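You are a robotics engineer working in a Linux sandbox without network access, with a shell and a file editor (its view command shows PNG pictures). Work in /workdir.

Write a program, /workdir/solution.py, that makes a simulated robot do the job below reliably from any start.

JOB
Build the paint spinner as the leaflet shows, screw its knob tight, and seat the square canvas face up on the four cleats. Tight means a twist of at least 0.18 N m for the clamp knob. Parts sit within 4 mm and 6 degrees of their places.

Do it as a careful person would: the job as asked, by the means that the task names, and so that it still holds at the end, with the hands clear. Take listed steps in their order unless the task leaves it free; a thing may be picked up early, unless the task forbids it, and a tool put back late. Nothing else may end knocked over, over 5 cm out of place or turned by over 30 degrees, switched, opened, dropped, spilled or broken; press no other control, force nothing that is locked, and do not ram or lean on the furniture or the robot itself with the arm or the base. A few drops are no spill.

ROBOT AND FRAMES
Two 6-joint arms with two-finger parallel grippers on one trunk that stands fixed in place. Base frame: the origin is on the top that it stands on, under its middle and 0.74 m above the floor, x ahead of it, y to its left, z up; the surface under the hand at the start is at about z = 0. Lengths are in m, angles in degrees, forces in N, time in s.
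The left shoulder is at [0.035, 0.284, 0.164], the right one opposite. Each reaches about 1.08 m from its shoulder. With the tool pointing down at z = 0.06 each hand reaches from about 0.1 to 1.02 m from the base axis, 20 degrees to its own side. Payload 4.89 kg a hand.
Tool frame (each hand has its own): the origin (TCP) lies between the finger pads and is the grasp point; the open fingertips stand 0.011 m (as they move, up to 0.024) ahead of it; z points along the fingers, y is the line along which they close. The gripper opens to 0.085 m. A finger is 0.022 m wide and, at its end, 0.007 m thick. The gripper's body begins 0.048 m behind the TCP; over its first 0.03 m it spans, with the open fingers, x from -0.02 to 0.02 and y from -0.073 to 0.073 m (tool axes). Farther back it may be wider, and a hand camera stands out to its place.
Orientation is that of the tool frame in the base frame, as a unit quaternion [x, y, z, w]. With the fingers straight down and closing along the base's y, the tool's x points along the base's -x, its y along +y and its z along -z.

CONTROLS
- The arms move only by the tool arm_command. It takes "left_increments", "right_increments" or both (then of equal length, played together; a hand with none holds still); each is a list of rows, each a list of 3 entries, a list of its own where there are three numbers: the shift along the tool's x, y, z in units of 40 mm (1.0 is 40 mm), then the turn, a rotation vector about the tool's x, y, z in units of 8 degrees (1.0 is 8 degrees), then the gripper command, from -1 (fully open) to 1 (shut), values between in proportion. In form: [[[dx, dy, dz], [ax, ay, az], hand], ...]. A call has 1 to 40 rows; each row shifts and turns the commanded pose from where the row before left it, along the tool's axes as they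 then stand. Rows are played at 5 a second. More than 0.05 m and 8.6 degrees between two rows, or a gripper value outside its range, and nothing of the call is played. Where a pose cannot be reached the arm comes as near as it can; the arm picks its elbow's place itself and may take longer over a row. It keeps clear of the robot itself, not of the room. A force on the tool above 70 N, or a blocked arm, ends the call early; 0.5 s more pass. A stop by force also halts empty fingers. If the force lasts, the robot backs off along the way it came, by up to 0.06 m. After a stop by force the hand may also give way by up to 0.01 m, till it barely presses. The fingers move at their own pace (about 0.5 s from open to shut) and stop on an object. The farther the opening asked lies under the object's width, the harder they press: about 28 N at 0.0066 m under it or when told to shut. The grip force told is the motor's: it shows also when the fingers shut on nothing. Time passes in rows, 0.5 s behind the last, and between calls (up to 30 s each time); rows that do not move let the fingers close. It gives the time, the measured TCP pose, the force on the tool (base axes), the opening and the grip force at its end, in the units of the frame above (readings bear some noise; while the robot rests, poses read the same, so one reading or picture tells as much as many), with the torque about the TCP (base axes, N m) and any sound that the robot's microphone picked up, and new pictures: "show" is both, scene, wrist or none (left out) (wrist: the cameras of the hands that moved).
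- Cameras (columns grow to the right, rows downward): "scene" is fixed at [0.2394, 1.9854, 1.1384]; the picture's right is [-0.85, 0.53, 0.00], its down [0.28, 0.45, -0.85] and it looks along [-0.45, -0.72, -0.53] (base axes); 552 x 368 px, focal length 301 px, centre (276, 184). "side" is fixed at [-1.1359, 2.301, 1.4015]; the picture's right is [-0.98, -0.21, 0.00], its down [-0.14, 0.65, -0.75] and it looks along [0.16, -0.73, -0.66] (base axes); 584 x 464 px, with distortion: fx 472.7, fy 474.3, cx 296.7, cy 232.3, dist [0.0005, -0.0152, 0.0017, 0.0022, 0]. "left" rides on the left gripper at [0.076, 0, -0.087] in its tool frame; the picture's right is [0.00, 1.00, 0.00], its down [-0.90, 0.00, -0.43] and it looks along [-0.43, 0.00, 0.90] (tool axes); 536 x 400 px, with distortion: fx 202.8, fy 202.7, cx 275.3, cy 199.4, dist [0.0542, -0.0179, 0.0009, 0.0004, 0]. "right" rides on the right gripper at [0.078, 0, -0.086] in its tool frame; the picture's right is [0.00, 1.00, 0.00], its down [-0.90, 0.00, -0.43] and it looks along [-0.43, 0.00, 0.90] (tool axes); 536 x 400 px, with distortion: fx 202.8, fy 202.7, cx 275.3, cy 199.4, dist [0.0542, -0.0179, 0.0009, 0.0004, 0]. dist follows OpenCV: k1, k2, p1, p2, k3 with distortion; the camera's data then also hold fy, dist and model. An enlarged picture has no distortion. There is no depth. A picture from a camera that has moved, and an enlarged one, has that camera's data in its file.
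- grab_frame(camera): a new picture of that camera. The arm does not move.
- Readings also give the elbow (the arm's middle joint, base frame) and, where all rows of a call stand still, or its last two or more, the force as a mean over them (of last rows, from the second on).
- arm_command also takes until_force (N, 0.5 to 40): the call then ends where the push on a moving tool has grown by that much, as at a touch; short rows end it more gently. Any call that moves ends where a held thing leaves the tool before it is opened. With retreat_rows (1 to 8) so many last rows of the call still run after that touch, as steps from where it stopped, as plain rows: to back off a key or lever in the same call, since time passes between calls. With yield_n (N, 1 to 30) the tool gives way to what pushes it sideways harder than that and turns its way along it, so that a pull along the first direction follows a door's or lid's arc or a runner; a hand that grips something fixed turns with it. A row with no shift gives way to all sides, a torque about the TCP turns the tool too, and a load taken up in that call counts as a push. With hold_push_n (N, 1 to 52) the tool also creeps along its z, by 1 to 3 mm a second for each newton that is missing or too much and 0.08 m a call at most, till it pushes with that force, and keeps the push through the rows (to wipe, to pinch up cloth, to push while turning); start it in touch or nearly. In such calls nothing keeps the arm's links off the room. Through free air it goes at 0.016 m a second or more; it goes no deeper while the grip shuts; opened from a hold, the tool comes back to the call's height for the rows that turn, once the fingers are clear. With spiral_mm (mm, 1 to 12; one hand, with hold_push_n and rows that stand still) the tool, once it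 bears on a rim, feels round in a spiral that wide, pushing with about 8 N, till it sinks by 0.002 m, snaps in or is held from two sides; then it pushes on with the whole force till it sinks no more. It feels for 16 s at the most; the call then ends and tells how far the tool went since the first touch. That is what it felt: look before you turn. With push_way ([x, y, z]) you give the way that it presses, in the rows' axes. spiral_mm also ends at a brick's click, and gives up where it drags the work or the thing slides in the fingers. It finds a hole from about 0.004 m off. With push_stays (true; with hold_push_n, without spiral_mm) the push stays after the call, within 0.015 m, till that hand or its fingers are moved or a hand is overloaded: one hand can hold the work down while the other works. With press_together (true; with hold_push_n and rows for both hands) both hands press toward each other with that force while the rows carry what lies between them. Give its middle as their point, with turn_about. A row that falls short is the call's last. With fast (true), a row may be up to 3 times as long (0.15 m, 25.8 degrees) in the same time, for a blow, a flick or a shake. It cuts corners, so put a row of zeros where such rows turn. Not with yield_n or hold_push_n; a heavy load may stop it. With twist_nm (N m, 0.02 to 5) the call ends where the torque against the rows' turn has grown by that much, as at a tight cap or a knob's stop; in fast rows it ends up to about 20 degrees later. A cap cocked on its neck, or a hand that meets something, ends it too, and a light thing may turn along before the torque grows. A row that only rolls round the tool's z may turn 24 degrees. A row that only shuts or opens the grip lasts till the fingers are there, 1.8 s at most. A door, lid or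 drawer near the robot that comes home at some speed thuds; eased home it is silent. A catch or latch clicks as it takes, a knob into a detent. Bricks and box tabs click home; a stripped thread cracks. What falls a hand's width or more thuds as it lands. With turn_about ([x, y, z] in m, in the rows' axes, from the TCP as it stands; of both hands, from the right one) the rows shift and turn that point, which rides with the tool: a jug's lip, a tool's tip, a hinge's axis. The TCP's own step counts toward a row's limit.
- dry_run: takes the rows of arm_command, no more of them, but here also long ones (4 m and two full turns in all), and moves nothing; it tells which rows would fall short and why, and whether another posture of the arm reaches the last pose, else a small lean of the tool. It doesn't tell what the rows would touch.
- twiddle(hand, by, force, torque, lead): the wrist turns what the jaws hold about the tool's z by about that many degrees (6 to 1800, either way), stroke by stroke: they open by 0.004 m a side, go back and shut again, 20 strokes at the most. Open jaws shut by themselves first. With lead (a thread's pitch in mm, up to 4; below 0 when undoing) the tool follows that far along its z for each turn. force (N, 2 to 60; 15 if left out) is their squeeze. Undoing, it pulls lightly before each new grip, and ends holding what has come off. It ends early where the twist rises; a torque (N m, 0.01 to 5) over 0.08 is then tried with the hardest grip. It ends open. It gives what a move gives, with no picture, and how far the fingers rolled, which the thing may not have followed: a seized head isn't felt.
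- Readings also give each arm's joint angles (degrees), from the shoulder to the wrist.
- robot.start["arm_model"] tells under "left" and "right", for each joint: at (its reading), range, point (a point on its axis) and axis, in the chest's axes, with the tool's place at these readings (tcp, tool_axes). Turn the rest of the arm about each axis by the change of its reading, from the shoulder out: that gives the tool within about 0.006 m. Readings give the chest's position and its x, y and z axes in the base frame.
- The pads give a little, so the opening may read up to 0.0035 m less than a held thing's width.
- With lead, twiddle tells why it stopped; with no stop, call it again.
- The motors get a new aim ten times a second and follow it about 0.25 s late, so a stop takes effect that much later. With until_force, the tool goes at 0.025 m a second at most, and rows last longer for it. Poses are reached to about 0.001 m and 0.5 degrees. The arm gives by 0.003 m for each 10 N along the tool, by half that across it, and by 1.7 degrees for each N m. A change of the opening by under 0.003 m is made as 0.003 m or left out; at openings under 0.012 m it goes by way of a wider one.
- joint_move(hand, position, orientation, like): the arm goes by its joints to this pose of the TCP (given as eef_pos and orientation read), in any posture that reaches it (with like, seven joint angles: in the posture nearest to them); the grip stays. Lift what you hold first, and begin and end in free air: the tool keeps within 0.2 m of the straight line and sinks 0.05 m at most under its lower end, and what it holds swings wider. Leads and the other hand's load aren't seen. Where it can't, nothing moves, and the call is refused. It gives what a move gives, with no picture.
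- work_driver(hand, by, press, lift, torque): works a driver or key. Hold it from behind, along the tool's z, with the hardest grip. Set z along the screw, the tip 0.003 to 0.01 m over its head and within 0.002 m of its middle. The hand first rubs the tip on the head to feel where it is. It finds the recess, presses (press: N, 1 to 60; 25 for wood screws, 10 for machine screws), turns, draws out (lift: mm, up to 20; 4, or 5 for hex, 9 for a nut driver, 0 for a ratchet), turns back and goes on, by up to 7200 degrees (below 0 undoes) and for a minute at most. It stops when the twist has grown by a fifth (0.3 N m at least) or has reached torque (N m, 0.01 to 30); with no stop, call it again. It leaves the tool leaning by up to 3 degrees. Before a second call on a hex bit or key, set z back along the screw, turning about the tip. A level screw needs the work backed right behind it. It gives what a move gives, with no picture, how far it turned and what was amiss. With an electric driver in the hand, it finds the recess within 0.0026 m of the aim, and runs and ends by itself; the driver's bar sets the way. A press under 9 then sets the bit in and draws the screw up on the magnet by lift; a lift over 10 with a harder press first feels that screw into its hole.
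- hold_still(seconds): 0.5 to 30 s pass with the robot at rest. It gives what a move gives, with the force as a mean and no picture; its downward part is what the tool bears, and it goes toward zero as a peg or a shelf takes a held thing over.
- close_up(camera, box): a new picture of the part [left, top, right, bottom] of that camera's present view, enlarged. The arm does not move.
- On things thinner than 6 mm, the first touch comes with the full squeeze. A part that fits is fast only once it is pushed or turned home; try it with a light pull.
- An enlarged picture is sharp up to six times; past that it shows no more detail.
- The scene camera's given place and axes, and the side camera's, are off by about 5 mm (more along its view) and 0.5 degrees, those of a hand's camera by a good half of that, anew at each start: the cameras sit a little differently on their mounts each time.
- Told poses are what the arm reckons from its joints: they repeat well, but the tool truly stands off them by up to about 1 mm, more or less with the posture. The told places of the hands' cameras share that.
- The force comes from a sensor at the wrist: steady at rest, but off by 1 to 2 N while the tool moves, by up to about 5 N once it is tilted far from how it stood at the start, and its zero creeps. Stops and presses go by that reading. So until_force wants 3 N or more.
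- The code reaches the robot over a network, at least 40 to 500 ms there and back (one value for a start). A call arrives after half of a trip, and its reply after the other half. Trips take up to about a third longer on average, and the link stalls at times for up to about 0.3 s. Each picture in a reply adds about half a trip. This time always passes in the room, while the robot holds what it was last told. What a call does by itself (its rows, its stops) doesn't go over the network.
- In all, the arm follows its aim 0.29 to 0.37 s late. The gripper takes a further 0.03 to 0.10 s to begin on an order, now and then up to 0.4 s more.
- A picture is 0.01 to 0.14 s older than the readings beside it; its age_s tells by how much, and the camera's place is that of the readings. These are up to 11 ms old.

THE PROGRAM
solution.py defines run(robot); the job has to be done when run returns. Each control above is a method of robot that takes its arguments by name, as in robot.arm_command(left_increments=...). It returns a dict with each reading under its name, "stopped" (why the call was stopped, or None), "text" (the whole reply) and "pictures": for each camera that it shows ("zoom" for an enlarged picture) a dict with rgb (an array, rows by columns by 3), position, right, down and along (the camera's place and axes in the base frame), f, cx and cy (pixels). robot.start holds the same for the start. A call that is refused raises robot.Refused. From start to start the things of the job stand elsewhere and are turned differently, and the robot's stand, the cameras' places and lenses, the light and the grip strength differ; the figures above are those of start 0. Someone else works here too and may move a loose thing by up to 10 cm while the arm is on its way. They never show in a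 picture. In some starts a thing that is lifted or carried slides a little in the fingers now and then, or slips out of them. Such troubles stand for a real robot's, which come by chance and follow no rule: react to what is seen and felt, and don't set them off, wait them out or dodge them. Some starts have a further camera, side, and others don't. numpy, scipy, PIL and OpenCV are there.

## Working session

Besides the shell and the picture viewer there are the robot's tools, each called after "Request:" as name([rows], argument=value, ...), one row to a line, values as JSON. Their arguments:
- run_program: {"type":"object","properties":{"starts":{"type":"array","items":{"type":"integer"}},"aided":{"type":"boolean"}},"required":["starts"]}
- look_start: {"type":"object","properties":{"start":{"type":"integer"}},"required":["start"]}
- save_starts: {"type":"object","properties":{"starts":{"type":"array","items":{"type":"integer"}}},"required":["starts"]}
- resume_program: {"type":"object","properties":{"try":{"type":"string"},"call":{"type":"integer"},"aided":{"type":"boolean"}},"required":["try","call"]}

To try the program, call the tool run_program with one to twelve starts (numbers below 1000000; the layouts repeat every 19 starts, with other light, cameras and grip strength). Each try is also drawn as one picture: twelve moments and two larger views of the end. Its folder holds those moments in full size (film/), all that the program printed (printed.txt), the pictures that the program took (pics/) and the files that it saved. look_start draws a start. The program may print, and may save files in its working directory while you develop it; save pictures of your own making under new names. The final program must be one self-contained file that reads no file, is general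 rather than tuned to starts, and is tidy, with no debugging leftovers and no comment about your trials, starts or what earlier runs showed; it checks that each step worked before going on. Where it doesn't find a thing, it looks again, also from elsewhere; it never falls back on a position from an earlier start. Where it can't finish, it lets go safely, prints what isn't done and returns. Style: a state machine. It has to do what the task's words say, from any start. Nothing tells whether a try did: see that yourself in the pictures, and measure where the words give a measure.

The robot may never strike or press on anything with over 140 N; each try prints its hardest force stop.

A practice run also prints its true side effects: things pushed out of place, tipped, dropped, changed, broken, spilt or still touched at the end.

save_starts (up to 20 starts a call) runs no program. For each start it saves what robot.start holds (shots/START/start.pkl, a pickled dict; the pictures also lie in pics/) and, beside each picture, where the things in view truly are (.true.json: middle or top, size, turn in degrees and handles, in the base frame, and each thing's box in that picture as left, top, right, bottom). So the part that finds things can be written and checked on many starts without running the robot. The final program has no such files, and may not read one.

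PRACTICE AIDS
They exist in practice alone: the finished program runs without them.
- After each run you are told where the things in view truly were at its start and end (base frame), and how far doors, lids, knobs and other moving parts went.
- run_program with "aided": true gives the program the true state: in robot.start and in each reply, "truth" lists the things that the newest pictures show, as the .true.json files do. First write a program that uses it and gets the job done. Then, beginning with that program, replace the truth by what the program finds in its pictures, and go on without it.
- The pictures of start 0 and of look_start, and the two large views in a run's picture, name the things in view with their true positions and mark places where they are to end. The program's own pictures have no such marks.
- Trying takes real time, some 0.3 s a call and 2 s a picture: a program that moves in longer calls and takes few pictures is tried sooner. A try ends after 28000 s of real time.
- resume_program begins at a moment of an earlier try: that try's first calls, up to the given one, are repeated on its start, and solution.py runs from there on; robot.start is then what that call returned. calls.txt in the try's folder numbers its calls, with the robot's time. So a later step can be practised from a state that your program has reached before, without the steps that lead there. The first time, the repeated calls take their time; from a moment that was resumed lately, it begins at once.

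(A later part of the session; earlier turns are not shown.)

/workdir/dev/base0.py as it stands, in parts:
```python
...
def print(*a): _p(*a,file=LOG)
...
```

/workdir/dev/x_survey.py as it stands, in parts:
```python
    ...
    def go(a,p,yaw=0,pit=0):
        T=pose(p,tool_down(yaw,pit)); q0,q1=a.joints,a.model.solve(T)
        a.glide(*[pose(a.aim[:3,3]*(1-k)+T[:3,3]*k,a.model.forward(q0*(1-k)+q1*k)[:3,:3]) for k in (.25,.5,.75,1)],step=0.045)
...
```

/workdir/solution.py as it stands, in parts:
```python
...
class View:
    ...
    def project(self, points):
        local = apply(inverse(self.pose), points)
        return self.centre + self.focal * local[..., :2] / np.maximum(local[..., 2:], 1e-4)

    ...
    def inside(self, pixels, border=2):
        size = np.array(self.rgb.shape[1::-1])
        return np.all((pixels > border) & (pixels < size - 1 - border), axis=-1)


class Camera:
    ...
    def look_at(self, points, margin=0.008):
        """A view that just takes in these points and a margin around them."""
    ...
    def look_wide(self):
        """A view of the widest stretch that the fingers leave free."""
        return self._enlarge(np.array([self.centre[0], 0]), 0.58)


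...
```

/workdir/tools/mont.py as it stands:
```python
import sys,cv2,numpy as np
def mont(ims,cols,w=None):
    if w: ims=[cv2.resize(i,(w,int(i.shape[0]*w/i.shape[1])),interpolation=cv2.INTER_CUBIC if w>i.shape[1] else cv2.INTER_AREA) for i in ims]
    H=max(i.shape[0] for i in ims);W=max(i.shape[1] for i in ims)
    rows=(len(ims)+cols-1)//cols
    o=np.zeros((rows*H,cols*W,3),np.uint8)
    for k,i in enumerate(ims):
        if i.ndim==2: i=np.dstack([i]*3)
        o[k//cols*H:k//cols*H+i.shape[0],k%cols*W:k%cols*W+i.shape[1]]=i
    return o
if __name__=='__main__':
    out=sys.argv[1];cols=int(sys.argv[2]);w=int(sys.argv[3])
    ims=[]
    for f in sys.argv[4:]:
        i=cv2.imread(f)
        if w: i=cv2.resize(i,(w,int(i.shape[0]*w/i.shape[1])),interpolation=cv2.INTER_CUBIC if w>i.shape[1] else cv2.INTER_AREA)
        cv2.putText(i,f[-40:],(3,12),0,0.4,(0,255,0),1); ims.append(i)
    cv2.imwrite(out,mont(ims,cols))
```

View /workdir/pics/m1.png

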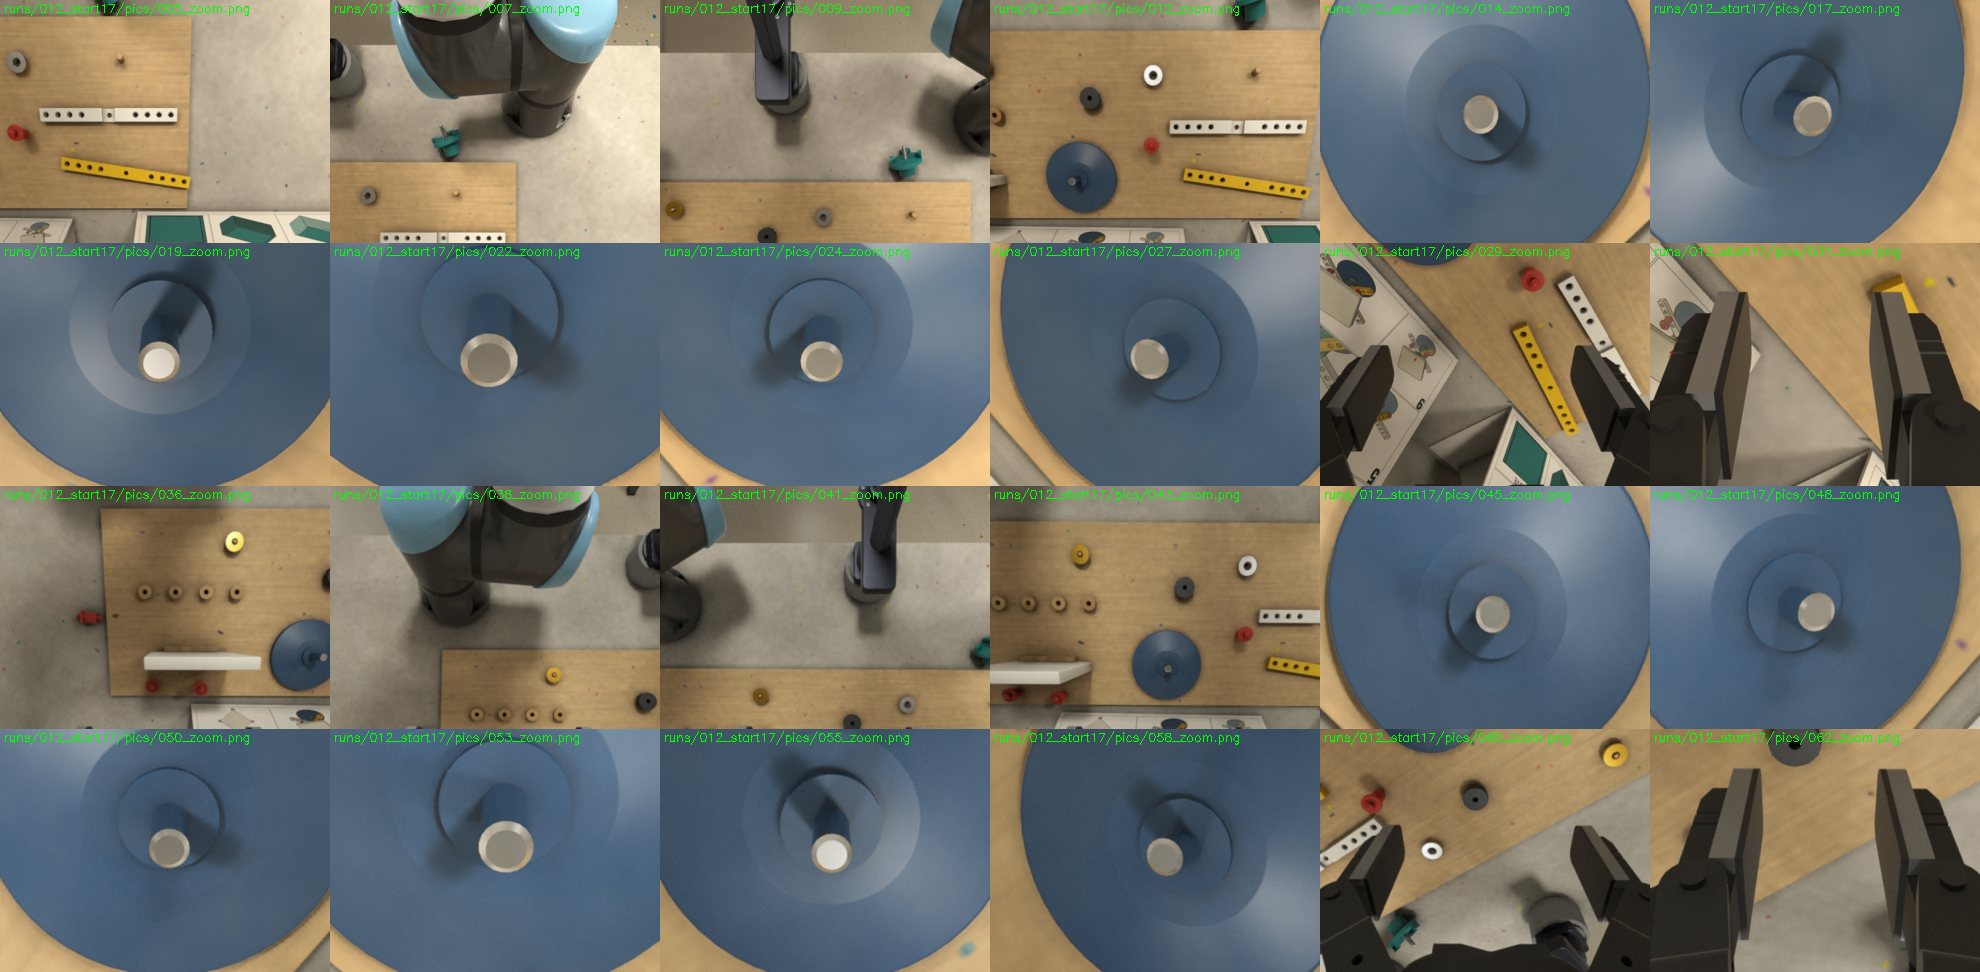

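```bash
cd /workdir && ls && cat src/a_head.py src/b_arm.py src/c_cam.py
```

```text
dev
pics
runs
shots
solution.py
src
start0
tools
"""Builds the paint spinner of the leaflet, tightens its knob and seats the canvas on the cleats.

Poses are 4 x 4 matrices in the base frame, lengths are in metres, angles in degrees.  A part's own
frame has its origin in the middle of its underside and z pointing up, as it sits in the spinner.
"""
import itertools

import cv2
import numpy as np
from scipy.optimize import least_squares
from scipy.spatial import ConvexHull
from scipy.spatial.transform import Rotation

MM = 0.001
UP = np.array([0.0, 0.0, 1.0])


class Trouble(Exception):
    """A step did not work out."""


class Dropped(Trouble):
    """The held part has left the fingers."""


# ---------------------------------------------------------------------------------------- geometry

def unit(v):
    v = np.asarray(v, float)
    return v / np.maximum(np.linalg.norm(v, axis=-1, keepdims=True), 1e-12)


def norm(v):
    return float(np.linalg.norm(v))


def pose(position=(0, 0, 0), rotation=np.eye(3)):
    result = np.eye(4)
    result[:3, :3], result[:3, 3] = rotation, position
    return result


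def inverse(t):
    return pose(-t[:3, :3].T @ t[:3, 3], t[:3, :3].T)


def apply(t, points):
    return np.asarray(points, float) @ t[:3, :3].T + t[:3, 3]


def shifted(t, by):
    return pose(t[:3, 3] + by, t[:3, :3])


def turn(vector):
    """The rotation matrix of a rotation vector given in degrees."""
    return cv2.Rodrigues(np.radians(np.asarray(vector, float)))[0]


def turn_vector(rotation):
    return Rotation.from_matrix(rotation).as_rotvec(degrees=True)


def heading(azimuth):
    return np.array([np.cos(np.radians(azimuth)), np.sin(np.radians(azimuth)), 0.0])


def azimuth_of(v):
    return float(np.degrees(np.arctan2(v[1], v[0])))


def angle_between(a, b):
    return float(np.degrees(np.arccos(np.clip(unit(a) @ unit(b), -1, 1))))


def swing(a, b):
    """The shortest rotation that takes direction a to direction b."""
    axis = np.cross(a, b)
    return turn(unit(axis if norm(axis) > 1e-9 else (1, 0, 0)) * angle_between(a, b))


def wrap(angle, period=360.0):
    return (angle + period / 2) % period - period / 2


def upright(position, yaw=0.0):
    return pose(position, turn((0, 0, yaw)))


def tilt_of(t):
    return angle_between(t[:3, 2], UP)


def yaw_of(t):
    return azimuth_of(t[:3, 0])


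def tool_down(yaw=0.0, pitch=0.0):
    """Fingers down, the camera looking toward `yaw`; `pitch` swings the fingertips that way too."""
    return turn((0, 0, yaw)) @ turn((0, -pitch, 0)) @ np.diag([-1.0, 1.0, -1.0])


# -------------------------------------------------------------------------------------------- arms

FULL_OPENING = 0.085
JOINTS = (0, 1, 3, 4, 5, 6)         # of the seven that are told, the third does not move


def fingertip_reach(opening):
    """How far the fingertips stand ahead of the TCP; they swing forward as they close."""
    return float(np.interp(opening, (0, 0.015, 0.03, 0.045, 0.06, 0.072, 0.085),
                           (0.024, 0.0243, 0.0237, 0.022, 0.0192, 0.016, 0.0112)))


class Kinematics:
    """Closed-form model of one six-joint arm, with its lengths taken from the robot's arm model."""

    def __init__(self, model, chest):
        points, axes = np.array(model["point"]) + chest, np.array(model["axis"])
        across = axes[1]
        self.side = -np.sign(axes[0][2])
        self.base = points[0]
        self.upper = norm(np.cross(points[3] - points[1], across))
        self.fore = norm(np.cross(points[4] - points[3], across))
        self.offset = abs((points[5] - points[0]) @ across)
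        self.wrist = abs((points[6] - points[5]) @ axes[5])
        self.hand = abs((np.array(model["tcp"]) + chest - points[5]) @ axes[6])
        self.limits = np.array(model["range"])[list(JOINTS)]

    def _plane(self, first_joint):
        ahead = heading(-self.side * first_joint)
        return ahead, self.side * np.array([ahead[1], -ahead[0], 0.0])

    def _chain(self, q):
        ahead, inward = self._plane(q[0])
        lift, bend, pitch, roll = np.radians([q[1], q[1] + q[2], q[1] + q[2] - q[3], q[4]])
        elbow = self.base + self.upper * (np.cos(lift) * UP + np.sin(lift) * ahead)
        wrist = elbow + self.fore * (np.cos(bend) * UP + np.sin(bend) * ahead)
        link = np.cos(pitch) * ahead - np.sin(pitch) * UP
        along = np.cos(roll) * inward - np.sin(roll) * (np.cos(pitch) * UP + np.sin(pitch) * ahead)
        return inward, elbow, wrist, link, along

    def forward(self, q):
        inward, _, wrist, link, along = self._chain(q)
        x = turn(-self.side * q[5] * along) @ -link
        position = wrist + self.offset * inward + self.wrist * link + self.hand * along
        return pose(position, np.column_stack([x, np.cross(along, x), along]))

    def solve(self, tool, branch=1, margin=4.0):
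        """Joint angles with the elbow up and the fifth joint of the sign `branch`, or None."""
        along = tool[:3, 2]
        centre = tool[:3, 3] - self.hand * along - self.base
        radius = norm(centre[:2])
        if radius < self.offset + 0.03:
            return None
        first = wrap(-self.side * azimuth_of(centre) - np.degrees(np.arcsin(self.offset / radius)))
        ahead, inward = self._plane(first)
        pitch = np.arctan2(-branch * along @ ahead, -branch * along[2])
        link = np.cos(pitch) * ahead - np.sin(pitch) * UP
        wrist = centre - self.wrist * link
        out, up = wrist @ ahead, wrist[2]
        cosine = (out ** 2 + up ** 2 - self.upper ** 2 - self.fore ** 2) / (2 * self.upper * self.fore)
        if abs(cosine) > 0.985:
            return None
        bend = np.arccos(cosine)
        lift = np.arctan2(out, up) - np.arctan2(self.fore * np.sin(bend), self.upper + self.fore * cosine)
        roll = branch * np.arccos(np.clip(along @ inward, -1, 1))
        last = -self.side * np.arctan2(link @ tool[:3, 1], -link @ tool[:3, 0])
        q = np.r_[first, np.degrees([lift, bend, lift + bend - pitch, roll, last])]
        q[3] = self.limits[3, 0] + (q[3] - self.limits[3, 0]) % 360
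        within = np.all(q > self.limits[:, 0] + margin) and np.all(q < self.limits[:, 1] - margin)
        return q if within else None

    def spheres(self, q):
        """The links as rows of (x, y, z, radius): those up to the elbow, and those beyond it."""
        inward, elbow, wrist, link, along = self._chain(q)
        second = wrist + self.offset * inward
        third = second + self.wrist * link

        def rods(*ends):
            return np.vstack([np.c_[np.linspace(a, b, n), np.full(n, r)] for a, b, n, r in ends])

        inner = rods((self.base * (1, 1, 0), self.base + 0.02 * UP, 5, 0.068),
                     (self.base, self.base + 0.16 * inward, 5, 0.064),
                     (self.base + 0.138 * inward, elbow + 0.138 * inward, 11, 0.054),
                     (elbow, elbow + 0.16 * inward, 4, 0.064))
        outer = rods((elbow, wrist, 11, 0.045), (wrist - 0.02 * inward, second, 5, 0.043),
                     (second - 0.025 * link, third, 4, 0.043), (third - 0.025 * along, third + 0.14 * along, 6, 0.043))
        return inner, outer


class Arm:
    """One arm: its readings, the pose that it was last told, and its basic moves."""

    def __init__(self, rig, name):
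        self.rig, self.name = rig, name
        start = rig.robot.start
        self.model = Kinematics(start["arm_model"][name], np.array(start["chest position"]))
        self.aim = self.tool
        self.opening = self.width
        self.load = None            # the part in the fingers
        self.grip = None            # its pose in the tool frame
        self.camera = Camera(self, start["pictures"][name])

    def _reading(self, key):
        return self.rig.readings[f"{self.name}_{key}"]

    @property
    def tool(self):
        return pose(self._reading("eef_pos"), Rotation.from_quat(self._reading("orientation")).as_matrix())

    @property
    def joints(self):
        return np.array(self._reading("joint angles"))[list(JOINTS)]

    @property
    def branch(self):
        return 1 if self.joints[4] >= 0 else -1

    @property
    def force(self):
        return np.array(self._reading("contact_force"))

    @property
    def torque(self):
        return np.array(self._reading("ft_torque"))

    @property
    def width(self):
        return self._reading("width")

    @property
    def other(self):
        return next(arm for arm in self.rig.arms if arm is not self)

    def _rows(self, poses):
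        jaws = float(np.clip(1 - 2 * self.opening / FULL_OPENING, -1, 1))
        steps = [inverse(a) @ b for a, b in zip([self.aim] + poses, poses)]
        return [[(s[:3, 3] / 0.04).tolist(), (turn_vector(s[:3, :3]) / 8).tolist(), jaws] for s in steps]

    def _divide(self, waypoints, step):
        poses, last = [], self.aim
        for goal in waypoints:
            shift, spin = goal[:3, 3] - last[:3, 3], turn_vector(last[:3, :3].T @ goal[:3, :3])
            count = max(1, int(np.ceil(max(norm(shift) / step, norm(spin) / 8) - 1e-6)))
            poses += [pose(last[:3, 3] + shift * k, last[:3, :3] @ turn(spin * k))
                      for k in np.arange(1, count + 1) / count]
            last = goal
        return poses

    def move(self, *waypoints, step=0.03, **options):
        """Goes straight from waypoint to waypoint; tells whether something stopped the tool."""
        poses = self._divide(waypoints, step)
        for first in range(0, len(poses), 40):
            chunk = poses[first:first + 40]
            reply = self.rig.call("arm_command", **{f"{self.name}_increments": self._rows(chunk)}, **options)
            short = "out of reach" in reply["text"]
            self.aim = self.tool if reply["stopped"] or short else chunk[-1]
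            if "hold_push_n" in options:
                self.aim = shifted(self.aim, UP * (self.tool[2, 3] - self.aim[2, 3]))
            self.check_load()
            if short:
                raise Trouble(f"the {self.name} arm cannot reach its pose")
            if reply["stopped"]:
                return True
        return False

    def glide(self, *waypoints, step=0.03):
        """A move through free air, which nothing should stop."""
        if self.move(*waypoints, step=step):
            raise Trouble(f"the {self.name} arm was stopped on its way")
        self._rein_in(0.001, 0.5)

    def _rein_in(self, slack, angle_slack):
        """Keeps the reckoned aim within the given slack of where the tool is read to be."""
        shift = self.tool[:3, 3] - self.aim[:3, 3]
        spin = turn_vector(self.tool[:3, :3] @ self.aim[:3, :3].T)
        shift, spin = shift * (np.abs(shift) > slack), spin * (np.abs(spin) > angle_slack)
        shift, spin = shift - 0.3 * slack * np.sign(shift), spin - 0.3 * angle_slack * np.sign(spin)
        self.aim = pose(self.aim[:3, 3] + shift, turn(spin) @ self.aim[:3, :3])
        return bool(shift.any() or spin.any())

    def settle(self, goal, step=0.015):
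        """Goes to a pose in free air as exactly as the arm's steps allow."""
        for _ in range(3):
            if self.move(goal, goal, goal, step=step):
                raise Trouble(f"the {self.name} arm was stopped on its way")
            if not self._rein_in(0.00065, 0.4):
                break

    def jaws(self, opening):
        self.opening = opening
        self.move(self.aim)

    def steady_force(self):
        self.rig.call("hold_still", seconds=0.6)
        self.check_load()
        return self.force

    def check_load(self):
        if self.load is not None and self.width < 0.004:
            raise Dropped(f"the {self.load.name} slipped out of the fingers")


class Rig:
    """The robot with its newest readings."""

    def __init__(self, robot):
        self.robot = robot
        self.readings = robot.start
        self.left, self.right = self.arms = [Arm(self, "left"), Arm(self, "right")]

    def call(self, control, **arguments):
        try:
            reply = getattr(self.robot, control)(**arguments)
        except self.robot.Refused as refusal:
            raise Trouble(f"{control} was refused: {refusal}") from None
        if "left_eef_pos" in reply:
            self.readings = reply
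        return reply


# ----------------------------------------------------------------------------------------- cameras

def told_pose(picture):
    axes = np.column_stack([picture["right"], picture["down"], picture["along"]])
    return pose(picture["position"], Rotation.from_matrix(axes).as_matrix())


class View:
    """An enlarged, undistorted picture of a hand camera, with the hand's state when it was taken."""

    def __init__(self, camera, picture, opening):
        self.camera, self.opening = camera, opening
        self.rgb = np.ascontiguousarray(picture["rgb"], np.uint8)
        self.focal, self.centre = picture["f"], np.array([picture["cx"], picture["cy"]]) - 0.5
        self.told = told_pose(picture)
        self.tool = self.told @ inverse(camera.mount)

    @property
    def pose(self):
        return self.told @ self.camera.correction

    @property
    def eye(self):
        return self.pose[:3, 3]

    def project(self, points):
        local = apply(inverse(self.pose), points)
        return self.centre + self.focal * local[..., :2] / np.maximum(local[..., 2:], 1e-4)

    def on_level(self, pixels, z):
        """Where the rays through these pixels meet the level plane at height z."""
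        flat = (np.asarray(pixels, float) - self.centre) / self.focal
        rays = np.concatenate([flat, np.ones_like(flat[..., :1])], -1) @ self.pose[:3, :3].T
        return self.eye + rays * (z - self.eye[2]) / np.minimum(rays[..., 2:], -1e-3)

    def inside(self, pixels, border=2):
        size = np.array(self.rgb.shape[1::-1])
        return np.all((pixels > border) & (pixels < size - 1 - border), axis=-1)


class Camera:
    """A hand camera; `correction` is how it truly sits on its mount."""

    def __init__(self, arm, picture):
        self.arm = arm
        self.mount = inverse(arm.tool) @ told_pose(picture)
        self.correction = np.eye(4)
        self.size = np.array(picture["rgb"].shape[1::-1])
        self.focal, self.centre = picture["f"], np.array([picture["cx"], picture["cy"]])
        self.radial = np.asarray(picture.get("dist", (0, 0)))[:2]

    def _enlarge(self, middle, share):
        half = self.size * np.clip(share, 1 / 6, 0.98) / 2
        middle = np.clip(middle, half, self.size - half)
        box = [int(round(v)) for v in (*(middle - half), *(middle + half))]
        reply = self.arm.rig.call("close_up", camera=self.arm.name, box=box)
        return View(self, reply["pictures"]["zoom"], self.arm.width)

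    def look_at(self, points, margin=0.008):
        """A view that just takes in these points and a margin around them."""
        local = apply(inverse(self.arm.tool @ self.mount @ self.correction), np.atleast_2d(points))
        depth = np.maximum(local[:, 2:], 0.03)
        flat = local[:, :2] / depth
        r2 = np.minimum((flat ** 2).sum(1, keepdims=True), 2.5)
        pixels = self.centre + self.focal * flat * (1 + self.radial[0] * r2 + self.radial[1] * r2 ** 2)
        pad = self.focal * margin / depth
        low, high = np.clip((pixels - pad).min(0), 0, self.size), np.clip((pixels + pad).max(0), 0, self.size)
        return self._enlarge((low + high) / 2, ((high - low) / self.size).max())

    def look_wide(self):
        """A view of the widest stretch that the fingers leave free."""
        return self._enlarge(np.array([self.centre[0], 0]), 0.58)
```

```bash
cd /workdir && cat dev/rec.py dev/x_survey.py && ls runs dev tools && ls runs/012_start17 runs/012_start17/pics
```

```text
# ---- development only
import pickle, time, traceback
np.set_printoptions(precision=4,suppress=True,linewidth=200)
LOG=open('log.txt','w',buffering=1)
def log(*a): print(*a,file=LOG)
VIEWS=open('views.pkl','wb'); NV=[0]; TRUTH={}; TAG=['']; NC=[0]
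_call=Rig.call
def call(self,control,**kw):
    r=_call(self,control,**kw); NC[0]+=1
    if r.get('truth') and r.get('pictures'): TRUTH['last']=r['truth']
    if control=='close_up':
        arm=self.left if kw['camera']=='left' else self.right
        p=dict(r['pictures']['zoom']); p['rgb']=cv2.imencode('.png',np.ascontiguousarray(p['rgb']))[1]
        pickle.dump(dict(i=NV[0],tag=TAG[0],pic=p,hand=arm.name,mount=arm.camera.mount,corr=arm.camera.correction,width=arm.width,truth=r.get('truth'),q=arm.joints,call=NC[0]),VIEWS); VIEWS.flush(); NV[0]+=1
    elif control!='dry_run':
        opt={k:v for k,v in kw.items() if 'increments' not in k and k not in('push_way','like','position','orientation')}
        extra=[x for x in r['text'].split('\n') if not x.startswith(('left_','right_','chest','time_s','head','left joints','right joints','stopped'))]
        if (opt and control!='hold_still') or r['stopped'] or extra:
            h=kw.get('hand') or ('left' if 'left_increments' in kw else 'right')
            st=r['stopped']; st='TOUCH' if st and 'changed by as much' in st else st
            log(f'  #{NC[0]}',control[:7],h,opt,r[h+'_eef_pos'],'F',r[h+'_contact_force'],'w',r[h+'_width'],st or '',extra or '')
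    return r
Rig.call=call
def run(robot):
    rig=Rig(robot); L,R=rig.arms
    for a in rig.arms: log(a.name,a.joints,a.model.solve(a.tool),a.model.forward(a.joints)[:3,3]-a.tool[:3,3])
    def go(a,p,yaw=0,pit=0):
        T=pose(p,tool_down(yaw,pit)); q0,q1=a.joints,a.model.solve(T)
        a.glide(*[pose(a.aim[:3,3]*(1-k)+T[:3,3]*k,a.model.forward(q0*(1-k)+q1*k)[:3,:3]) for k in (.25,.5,.75,1)],step=0.045)
    for a in rig.arms: go(a,[0.42,0.38*a.model.side,0.36])
    for a in rig.arms:
        s=a.model.side; TAG[0]='survey'
        for p,pit in (((0.47,0.33,0.34),-12),((0.34,0.33,0.34),-30),((0.27,0.08,0.34),-25),((0.45,0.08,0.34),-12)):
            go(a,[p[0],p[1]*s,p[2]],0,pit); a.camera.look_wide()
        F=np.array([t for t in TRUTH['last'] if t['name']=='spinner foot'][0]['centre']); F[2]=0.065
        TAG[0]='calib'
        for yaw,off in ((0,(0.07,0.0,0.2)),(-100,(0.05,0.07,0.17)),(-100,(0.01,0,0.12)),(0,(0.02,0,0.06)),(100,(0.01,0,0.12)),(100,(0.05,-0.07,0.17))):
            Rm=tool_down(yaw-s*45); go(a,F-Rm@np.array(off),yaw-s*45); a.camera.look_at(F,0.015)
        TAG[0]='fingers'
        for w in (0.085,0.03):
            a.jaws(w); a.camera.look_at(apply(a.tool,[[0.011,y*(w/2+0.007),z] for y in(-1,1) for z in (-0.028,0.025)]),0.004)
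        a.jaws(0.085)
        go(a,[0.42,0.38*a.model.side,0.36])
dev:
base0.py
rec.py
x_survey.py

runs:
002_start1
003_start17
004_start1
005_start1
006_start1
007_start1
008_start1
009_start1
010_start1
011_start1
012_start17

tools:
mont.py
runs/012_start17:
calls.txt
film
film.png
log.txt
pics
printed.txt
solution.py
views.pkl

runs/012_start17/pics:
000_left.json
000_left.png
000_right.json
000_right.png
000_scene.json
000_scene.png
000_side.json
000_side.png
005_zoom.json
005_zoom.png
007_zoom.json
007_zoom.png
009_zoom.json
009_zoom.png
012_zoom.json
012_zoom.png
014_zoom.json
014_zoom.png
017_zoom.json
017_zoom.png
019_zoom.json
019_zoom.png
022_zoom.json
022_zoom.png
024_zoom.json
024_zoom.png
027_zoom.json
027_zoom.png
029_zoom.json
029_zoom.png
031_zoom.json
031_zoom.png
036_zoom.json
036_zoom.png
038_zoom.json
038_zoom.png
041_zoom.json
041_zoom.png
043_zoom.json
043_zoom.png
045_zoom.json
045_zoom.png
048_zoom.json
048_zoom.png
050_zoom.json
050_zoom.png
053_zoom.json
053_zoom.png
055_zoom.json
055_zoom.png
058_zoom.json
058_zoom.png
060_zoom.json
060_zoom.png
062_zoom.json
062_zoom.png
```

```bash
cd /workdir && python3 tools/mont.py /tmp/m.png 3 620 runs/012_start17/pics/0{05,07,09,12,36,38,41,43,14}_zoom.png && cat runs/012_start17/pics/005_zoom.json && python3 -c "
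import pickle
f=open('runs/012_start17/views.pkl','rb')
v=pickle.load(f); print(v.keys()); 
for t in v['truth']: print(t)
"
```

```text
{"position": [0.4136, 0.3297, 0.4413], "right": [0.0016, 1.0, -0.0003], "down": [0.972, -0.0014, 0.2349], "along": [0.2349, -0.0007, -0.972], "f": 355.0, "cx": 267.8, "cy": 338.5, "age_s": 0.094}dict_keys(['i', 'tag', 'pic', 'hand', 'mount', 'corr', 'width', 'truth', 'q', 'call'])
{'name': 'spinner foot', 'centre': [0.438, -0.061, 0.037], 'size': [0.136, 0.136, 0.056], 'yaw': -91.0, 'tilt': 0, 'foot_top_z': [0.009, 0.065]}
{'name': 'thrust bearing', 'centre': [0.261, 0.078, 0.014], 'size': [0.032, 0.032, 0.01], 'yaw': 11.0, 'tilt': 0, 'foot_top_z': [0.009, 0.019]}
{'name': 'spinner hub', 'centre': [0.15, 0.237, 0.027], 'size': [0.058, 0.058, 0.059], 'yaw': -125.0, 'tilt': 59, 'foot_top_z': [-0.019, 0.074]}
{'name': 'lower arm', 'centre': [0.345, 0.23, 0.015], 'size': [0.244, 0.022, 0.012], 'yaw': -90.0, 'tilt': 0, 'foot_top_z': [0.009, 0.021]}
{'name': 'upper arm', 'centre': [0.448, 0.257, 0.015], 'size': [0.244, 0.022, 0.012], 'yaw': -99.0, 'tilt': 0, 'foot_top_z': [0.009, 0.021]}
{'name': 'brass washer', 'centre': [0.245, -0.215, 0.019], 'size': [0.031, 0.031, 0.004], 'yaw': -90.0, 'tilt': 0, 'foot_top_z': [0.017, 0.021]}
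{'name': 'canvas cleat', 'centre': [0.378, 0.075, 0.033], 'size': [0.027, 0.027, 0.048], 'yaw': -31.0, 'tilt': 0, 'foot_top_z': [0.009, 0.057]}
{'name': 'canvas cleat', 'centre': [0.368, -0.477, 0.012], 'size': [0.027, 0.027, 0.048], 'yaw': -162.0, 'tilt': 80, 'foot_top_z': [-0.01, 0.033]}
{'name': 'canvas cleat', 'centre': [0.492, -0.357, 0.033], 'size': [0.027, 0.027, 0.048], 'yaw': -172.0, 'tilt': 0, 'foot_top_z': [0.009, 0.057]}
{'name': 'canvas cleat', 'centre': [0.497, -0.267, 0.033], 'size': [0.027, 0.027, 0.048], 'yaw': 95.0, 'tilt': 0, 'foot_top_z': [0.009, 0.057]}
{'name': 'square canvas', 'centre': [0.44, -0.285, 0.085], 'size': [0.152, 0.152, 0.017], 'yaw': -90.0, 'tilt': 90, 'foot_top_z': [0.009, 0.161]}
{'name': 'clamp knob', 'centre': [0.298, -0.032, 0.017], 'size': [0.035, 0.035, 0.016], 'yaw': -155.0, 'tilt': 0, 'foot_top_z': [0.009, 0.025]}
{'name': 'mailer leaflet', 'centre': [0.624, 0.485, 0.133], 'size': [0.42, 0.193, 0.265], 'yaw': -90.0, 'tilt': 0, 'foot_top_z': [0.0, 0.265]}
```

View /tmp/m.png

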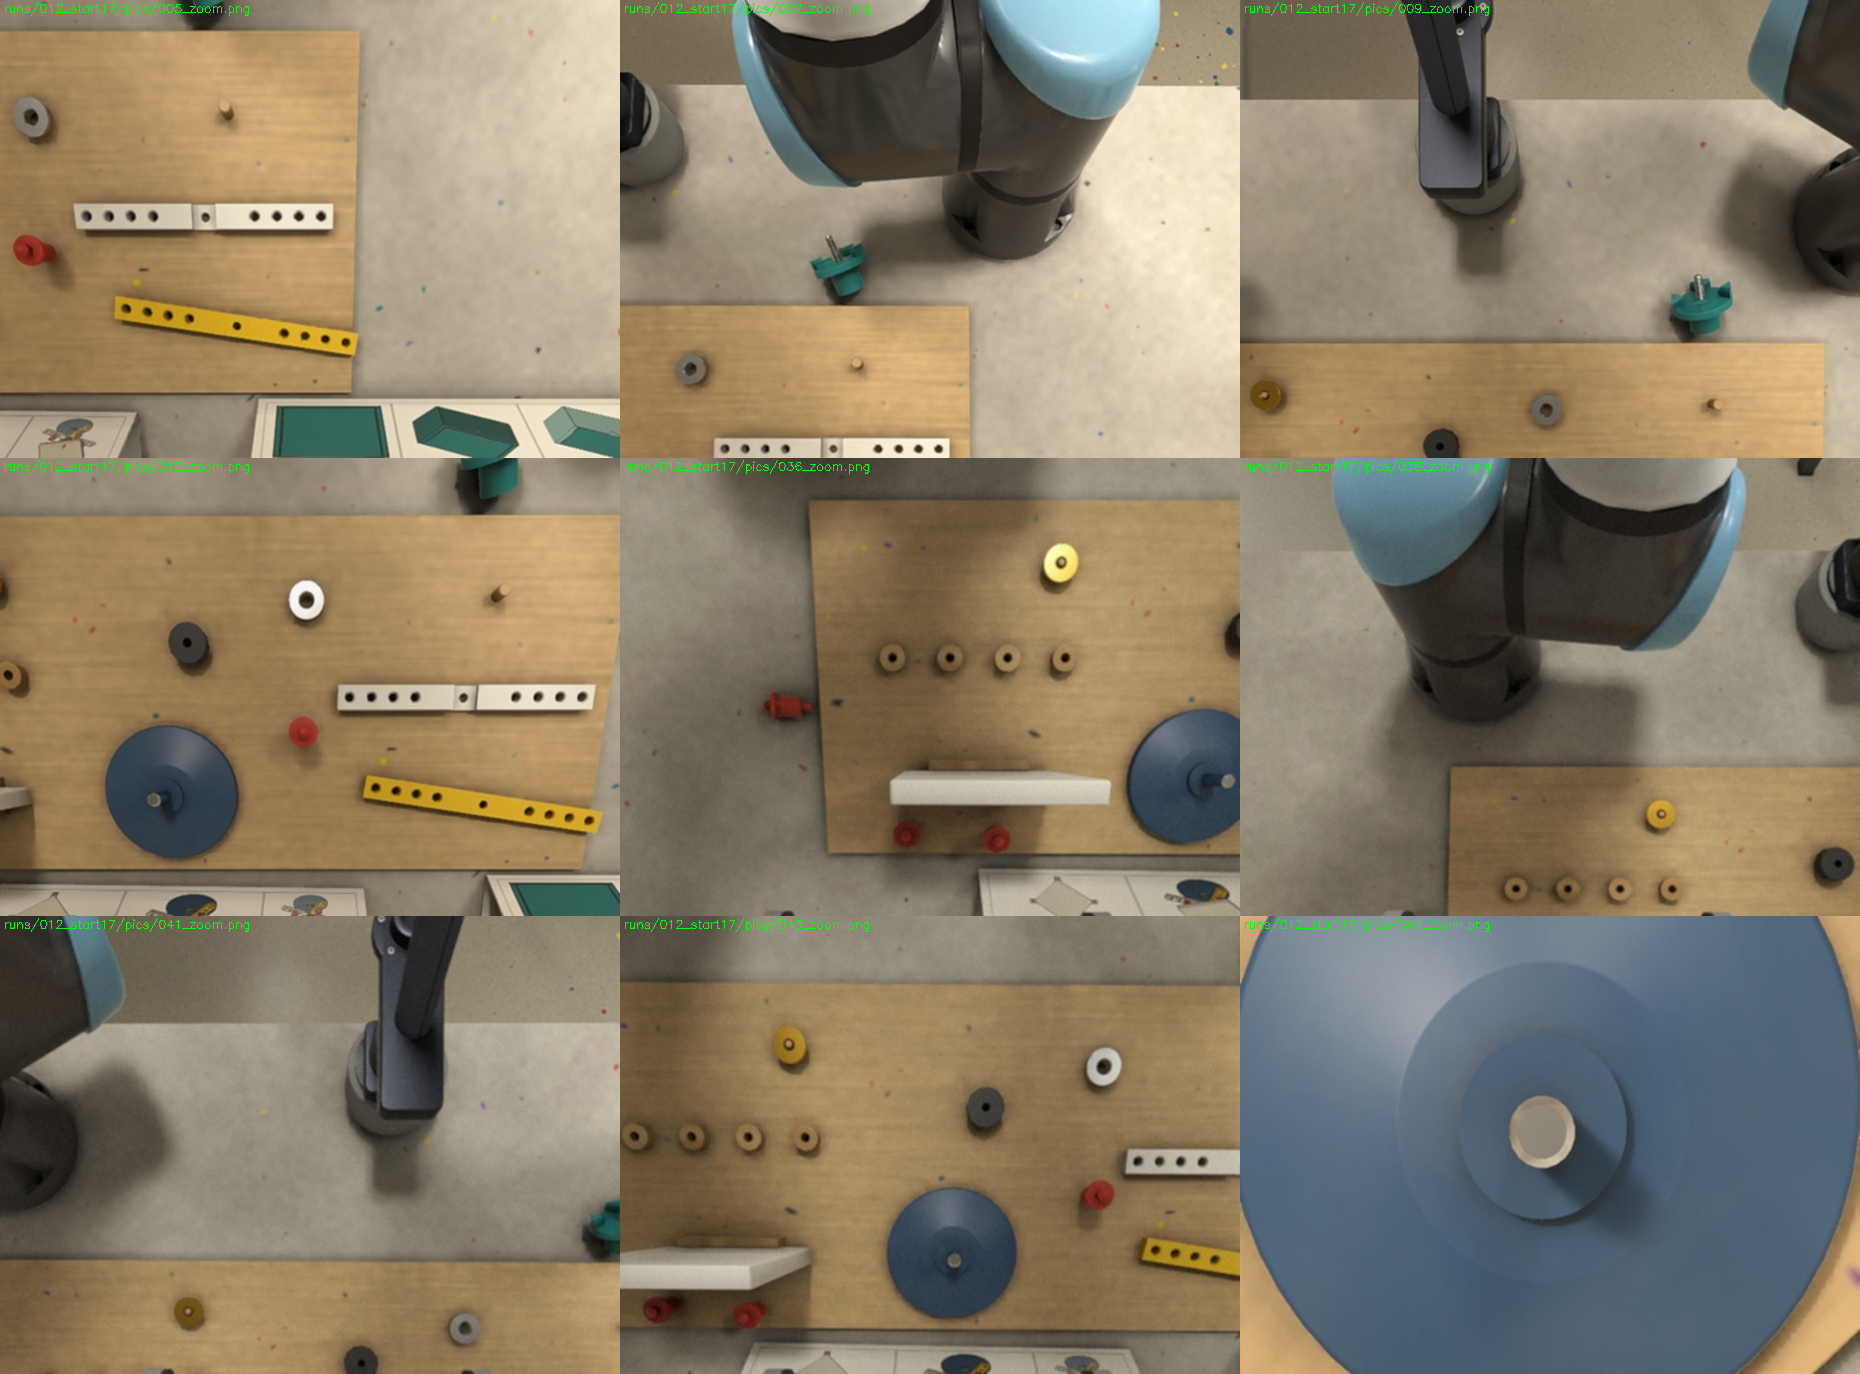

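```bash
cd /workdir && python3 - <<'E'
s=open('dev/x_survey.py').read()
s=s.replace("""            go(a,[p[0],p[1]*s,p[2]],0,pit); a.camera.look_wide()
""","""            go(a,[p[0],p[1]*s,p[2]],0,pit); TAG[0]='survey'; v=a.camera.look_wide()
            for t in list(TRUTH['last']):
                if 'leaflet' in t['name'] or 'board' in t['name']: continue
                c=np.array(t['centre']); key=(t['name'],tuple(np.round(c,2)))
                if v.inside(v.project(c),15) and seen.get(key,0)<2 and t['name'] in ('spinner foot','thrust bearing','spinner hub','lower arm','upper arm','brass washer','canvas cleat','square canvas','clamp knob'):
                    seen[key]=seen.get(key,0)+1+(t['name'] in('spinner foot','lower arm','upper arm') or (t['name']=='canvas cleat' and t['tilt']<5)); TAG[0]='zoom:'+t['name']
                    a.camera.look_at(c,max(t['size'])/2+0.02)
""").replace("    for a in rig.arms: go(a,[0.42","    seen={}\n    for a in rig.arms: go(a,[0.42",1)
open('dev/x_survey.py','w').write(s)
E
cat src/[abc]_*.py dev/rec.py dev/x_survey.py > solution.py; python3 -c "import ast;ast.parse(open('/workdir/solution.py').read())"
```

```text
(no output)
```

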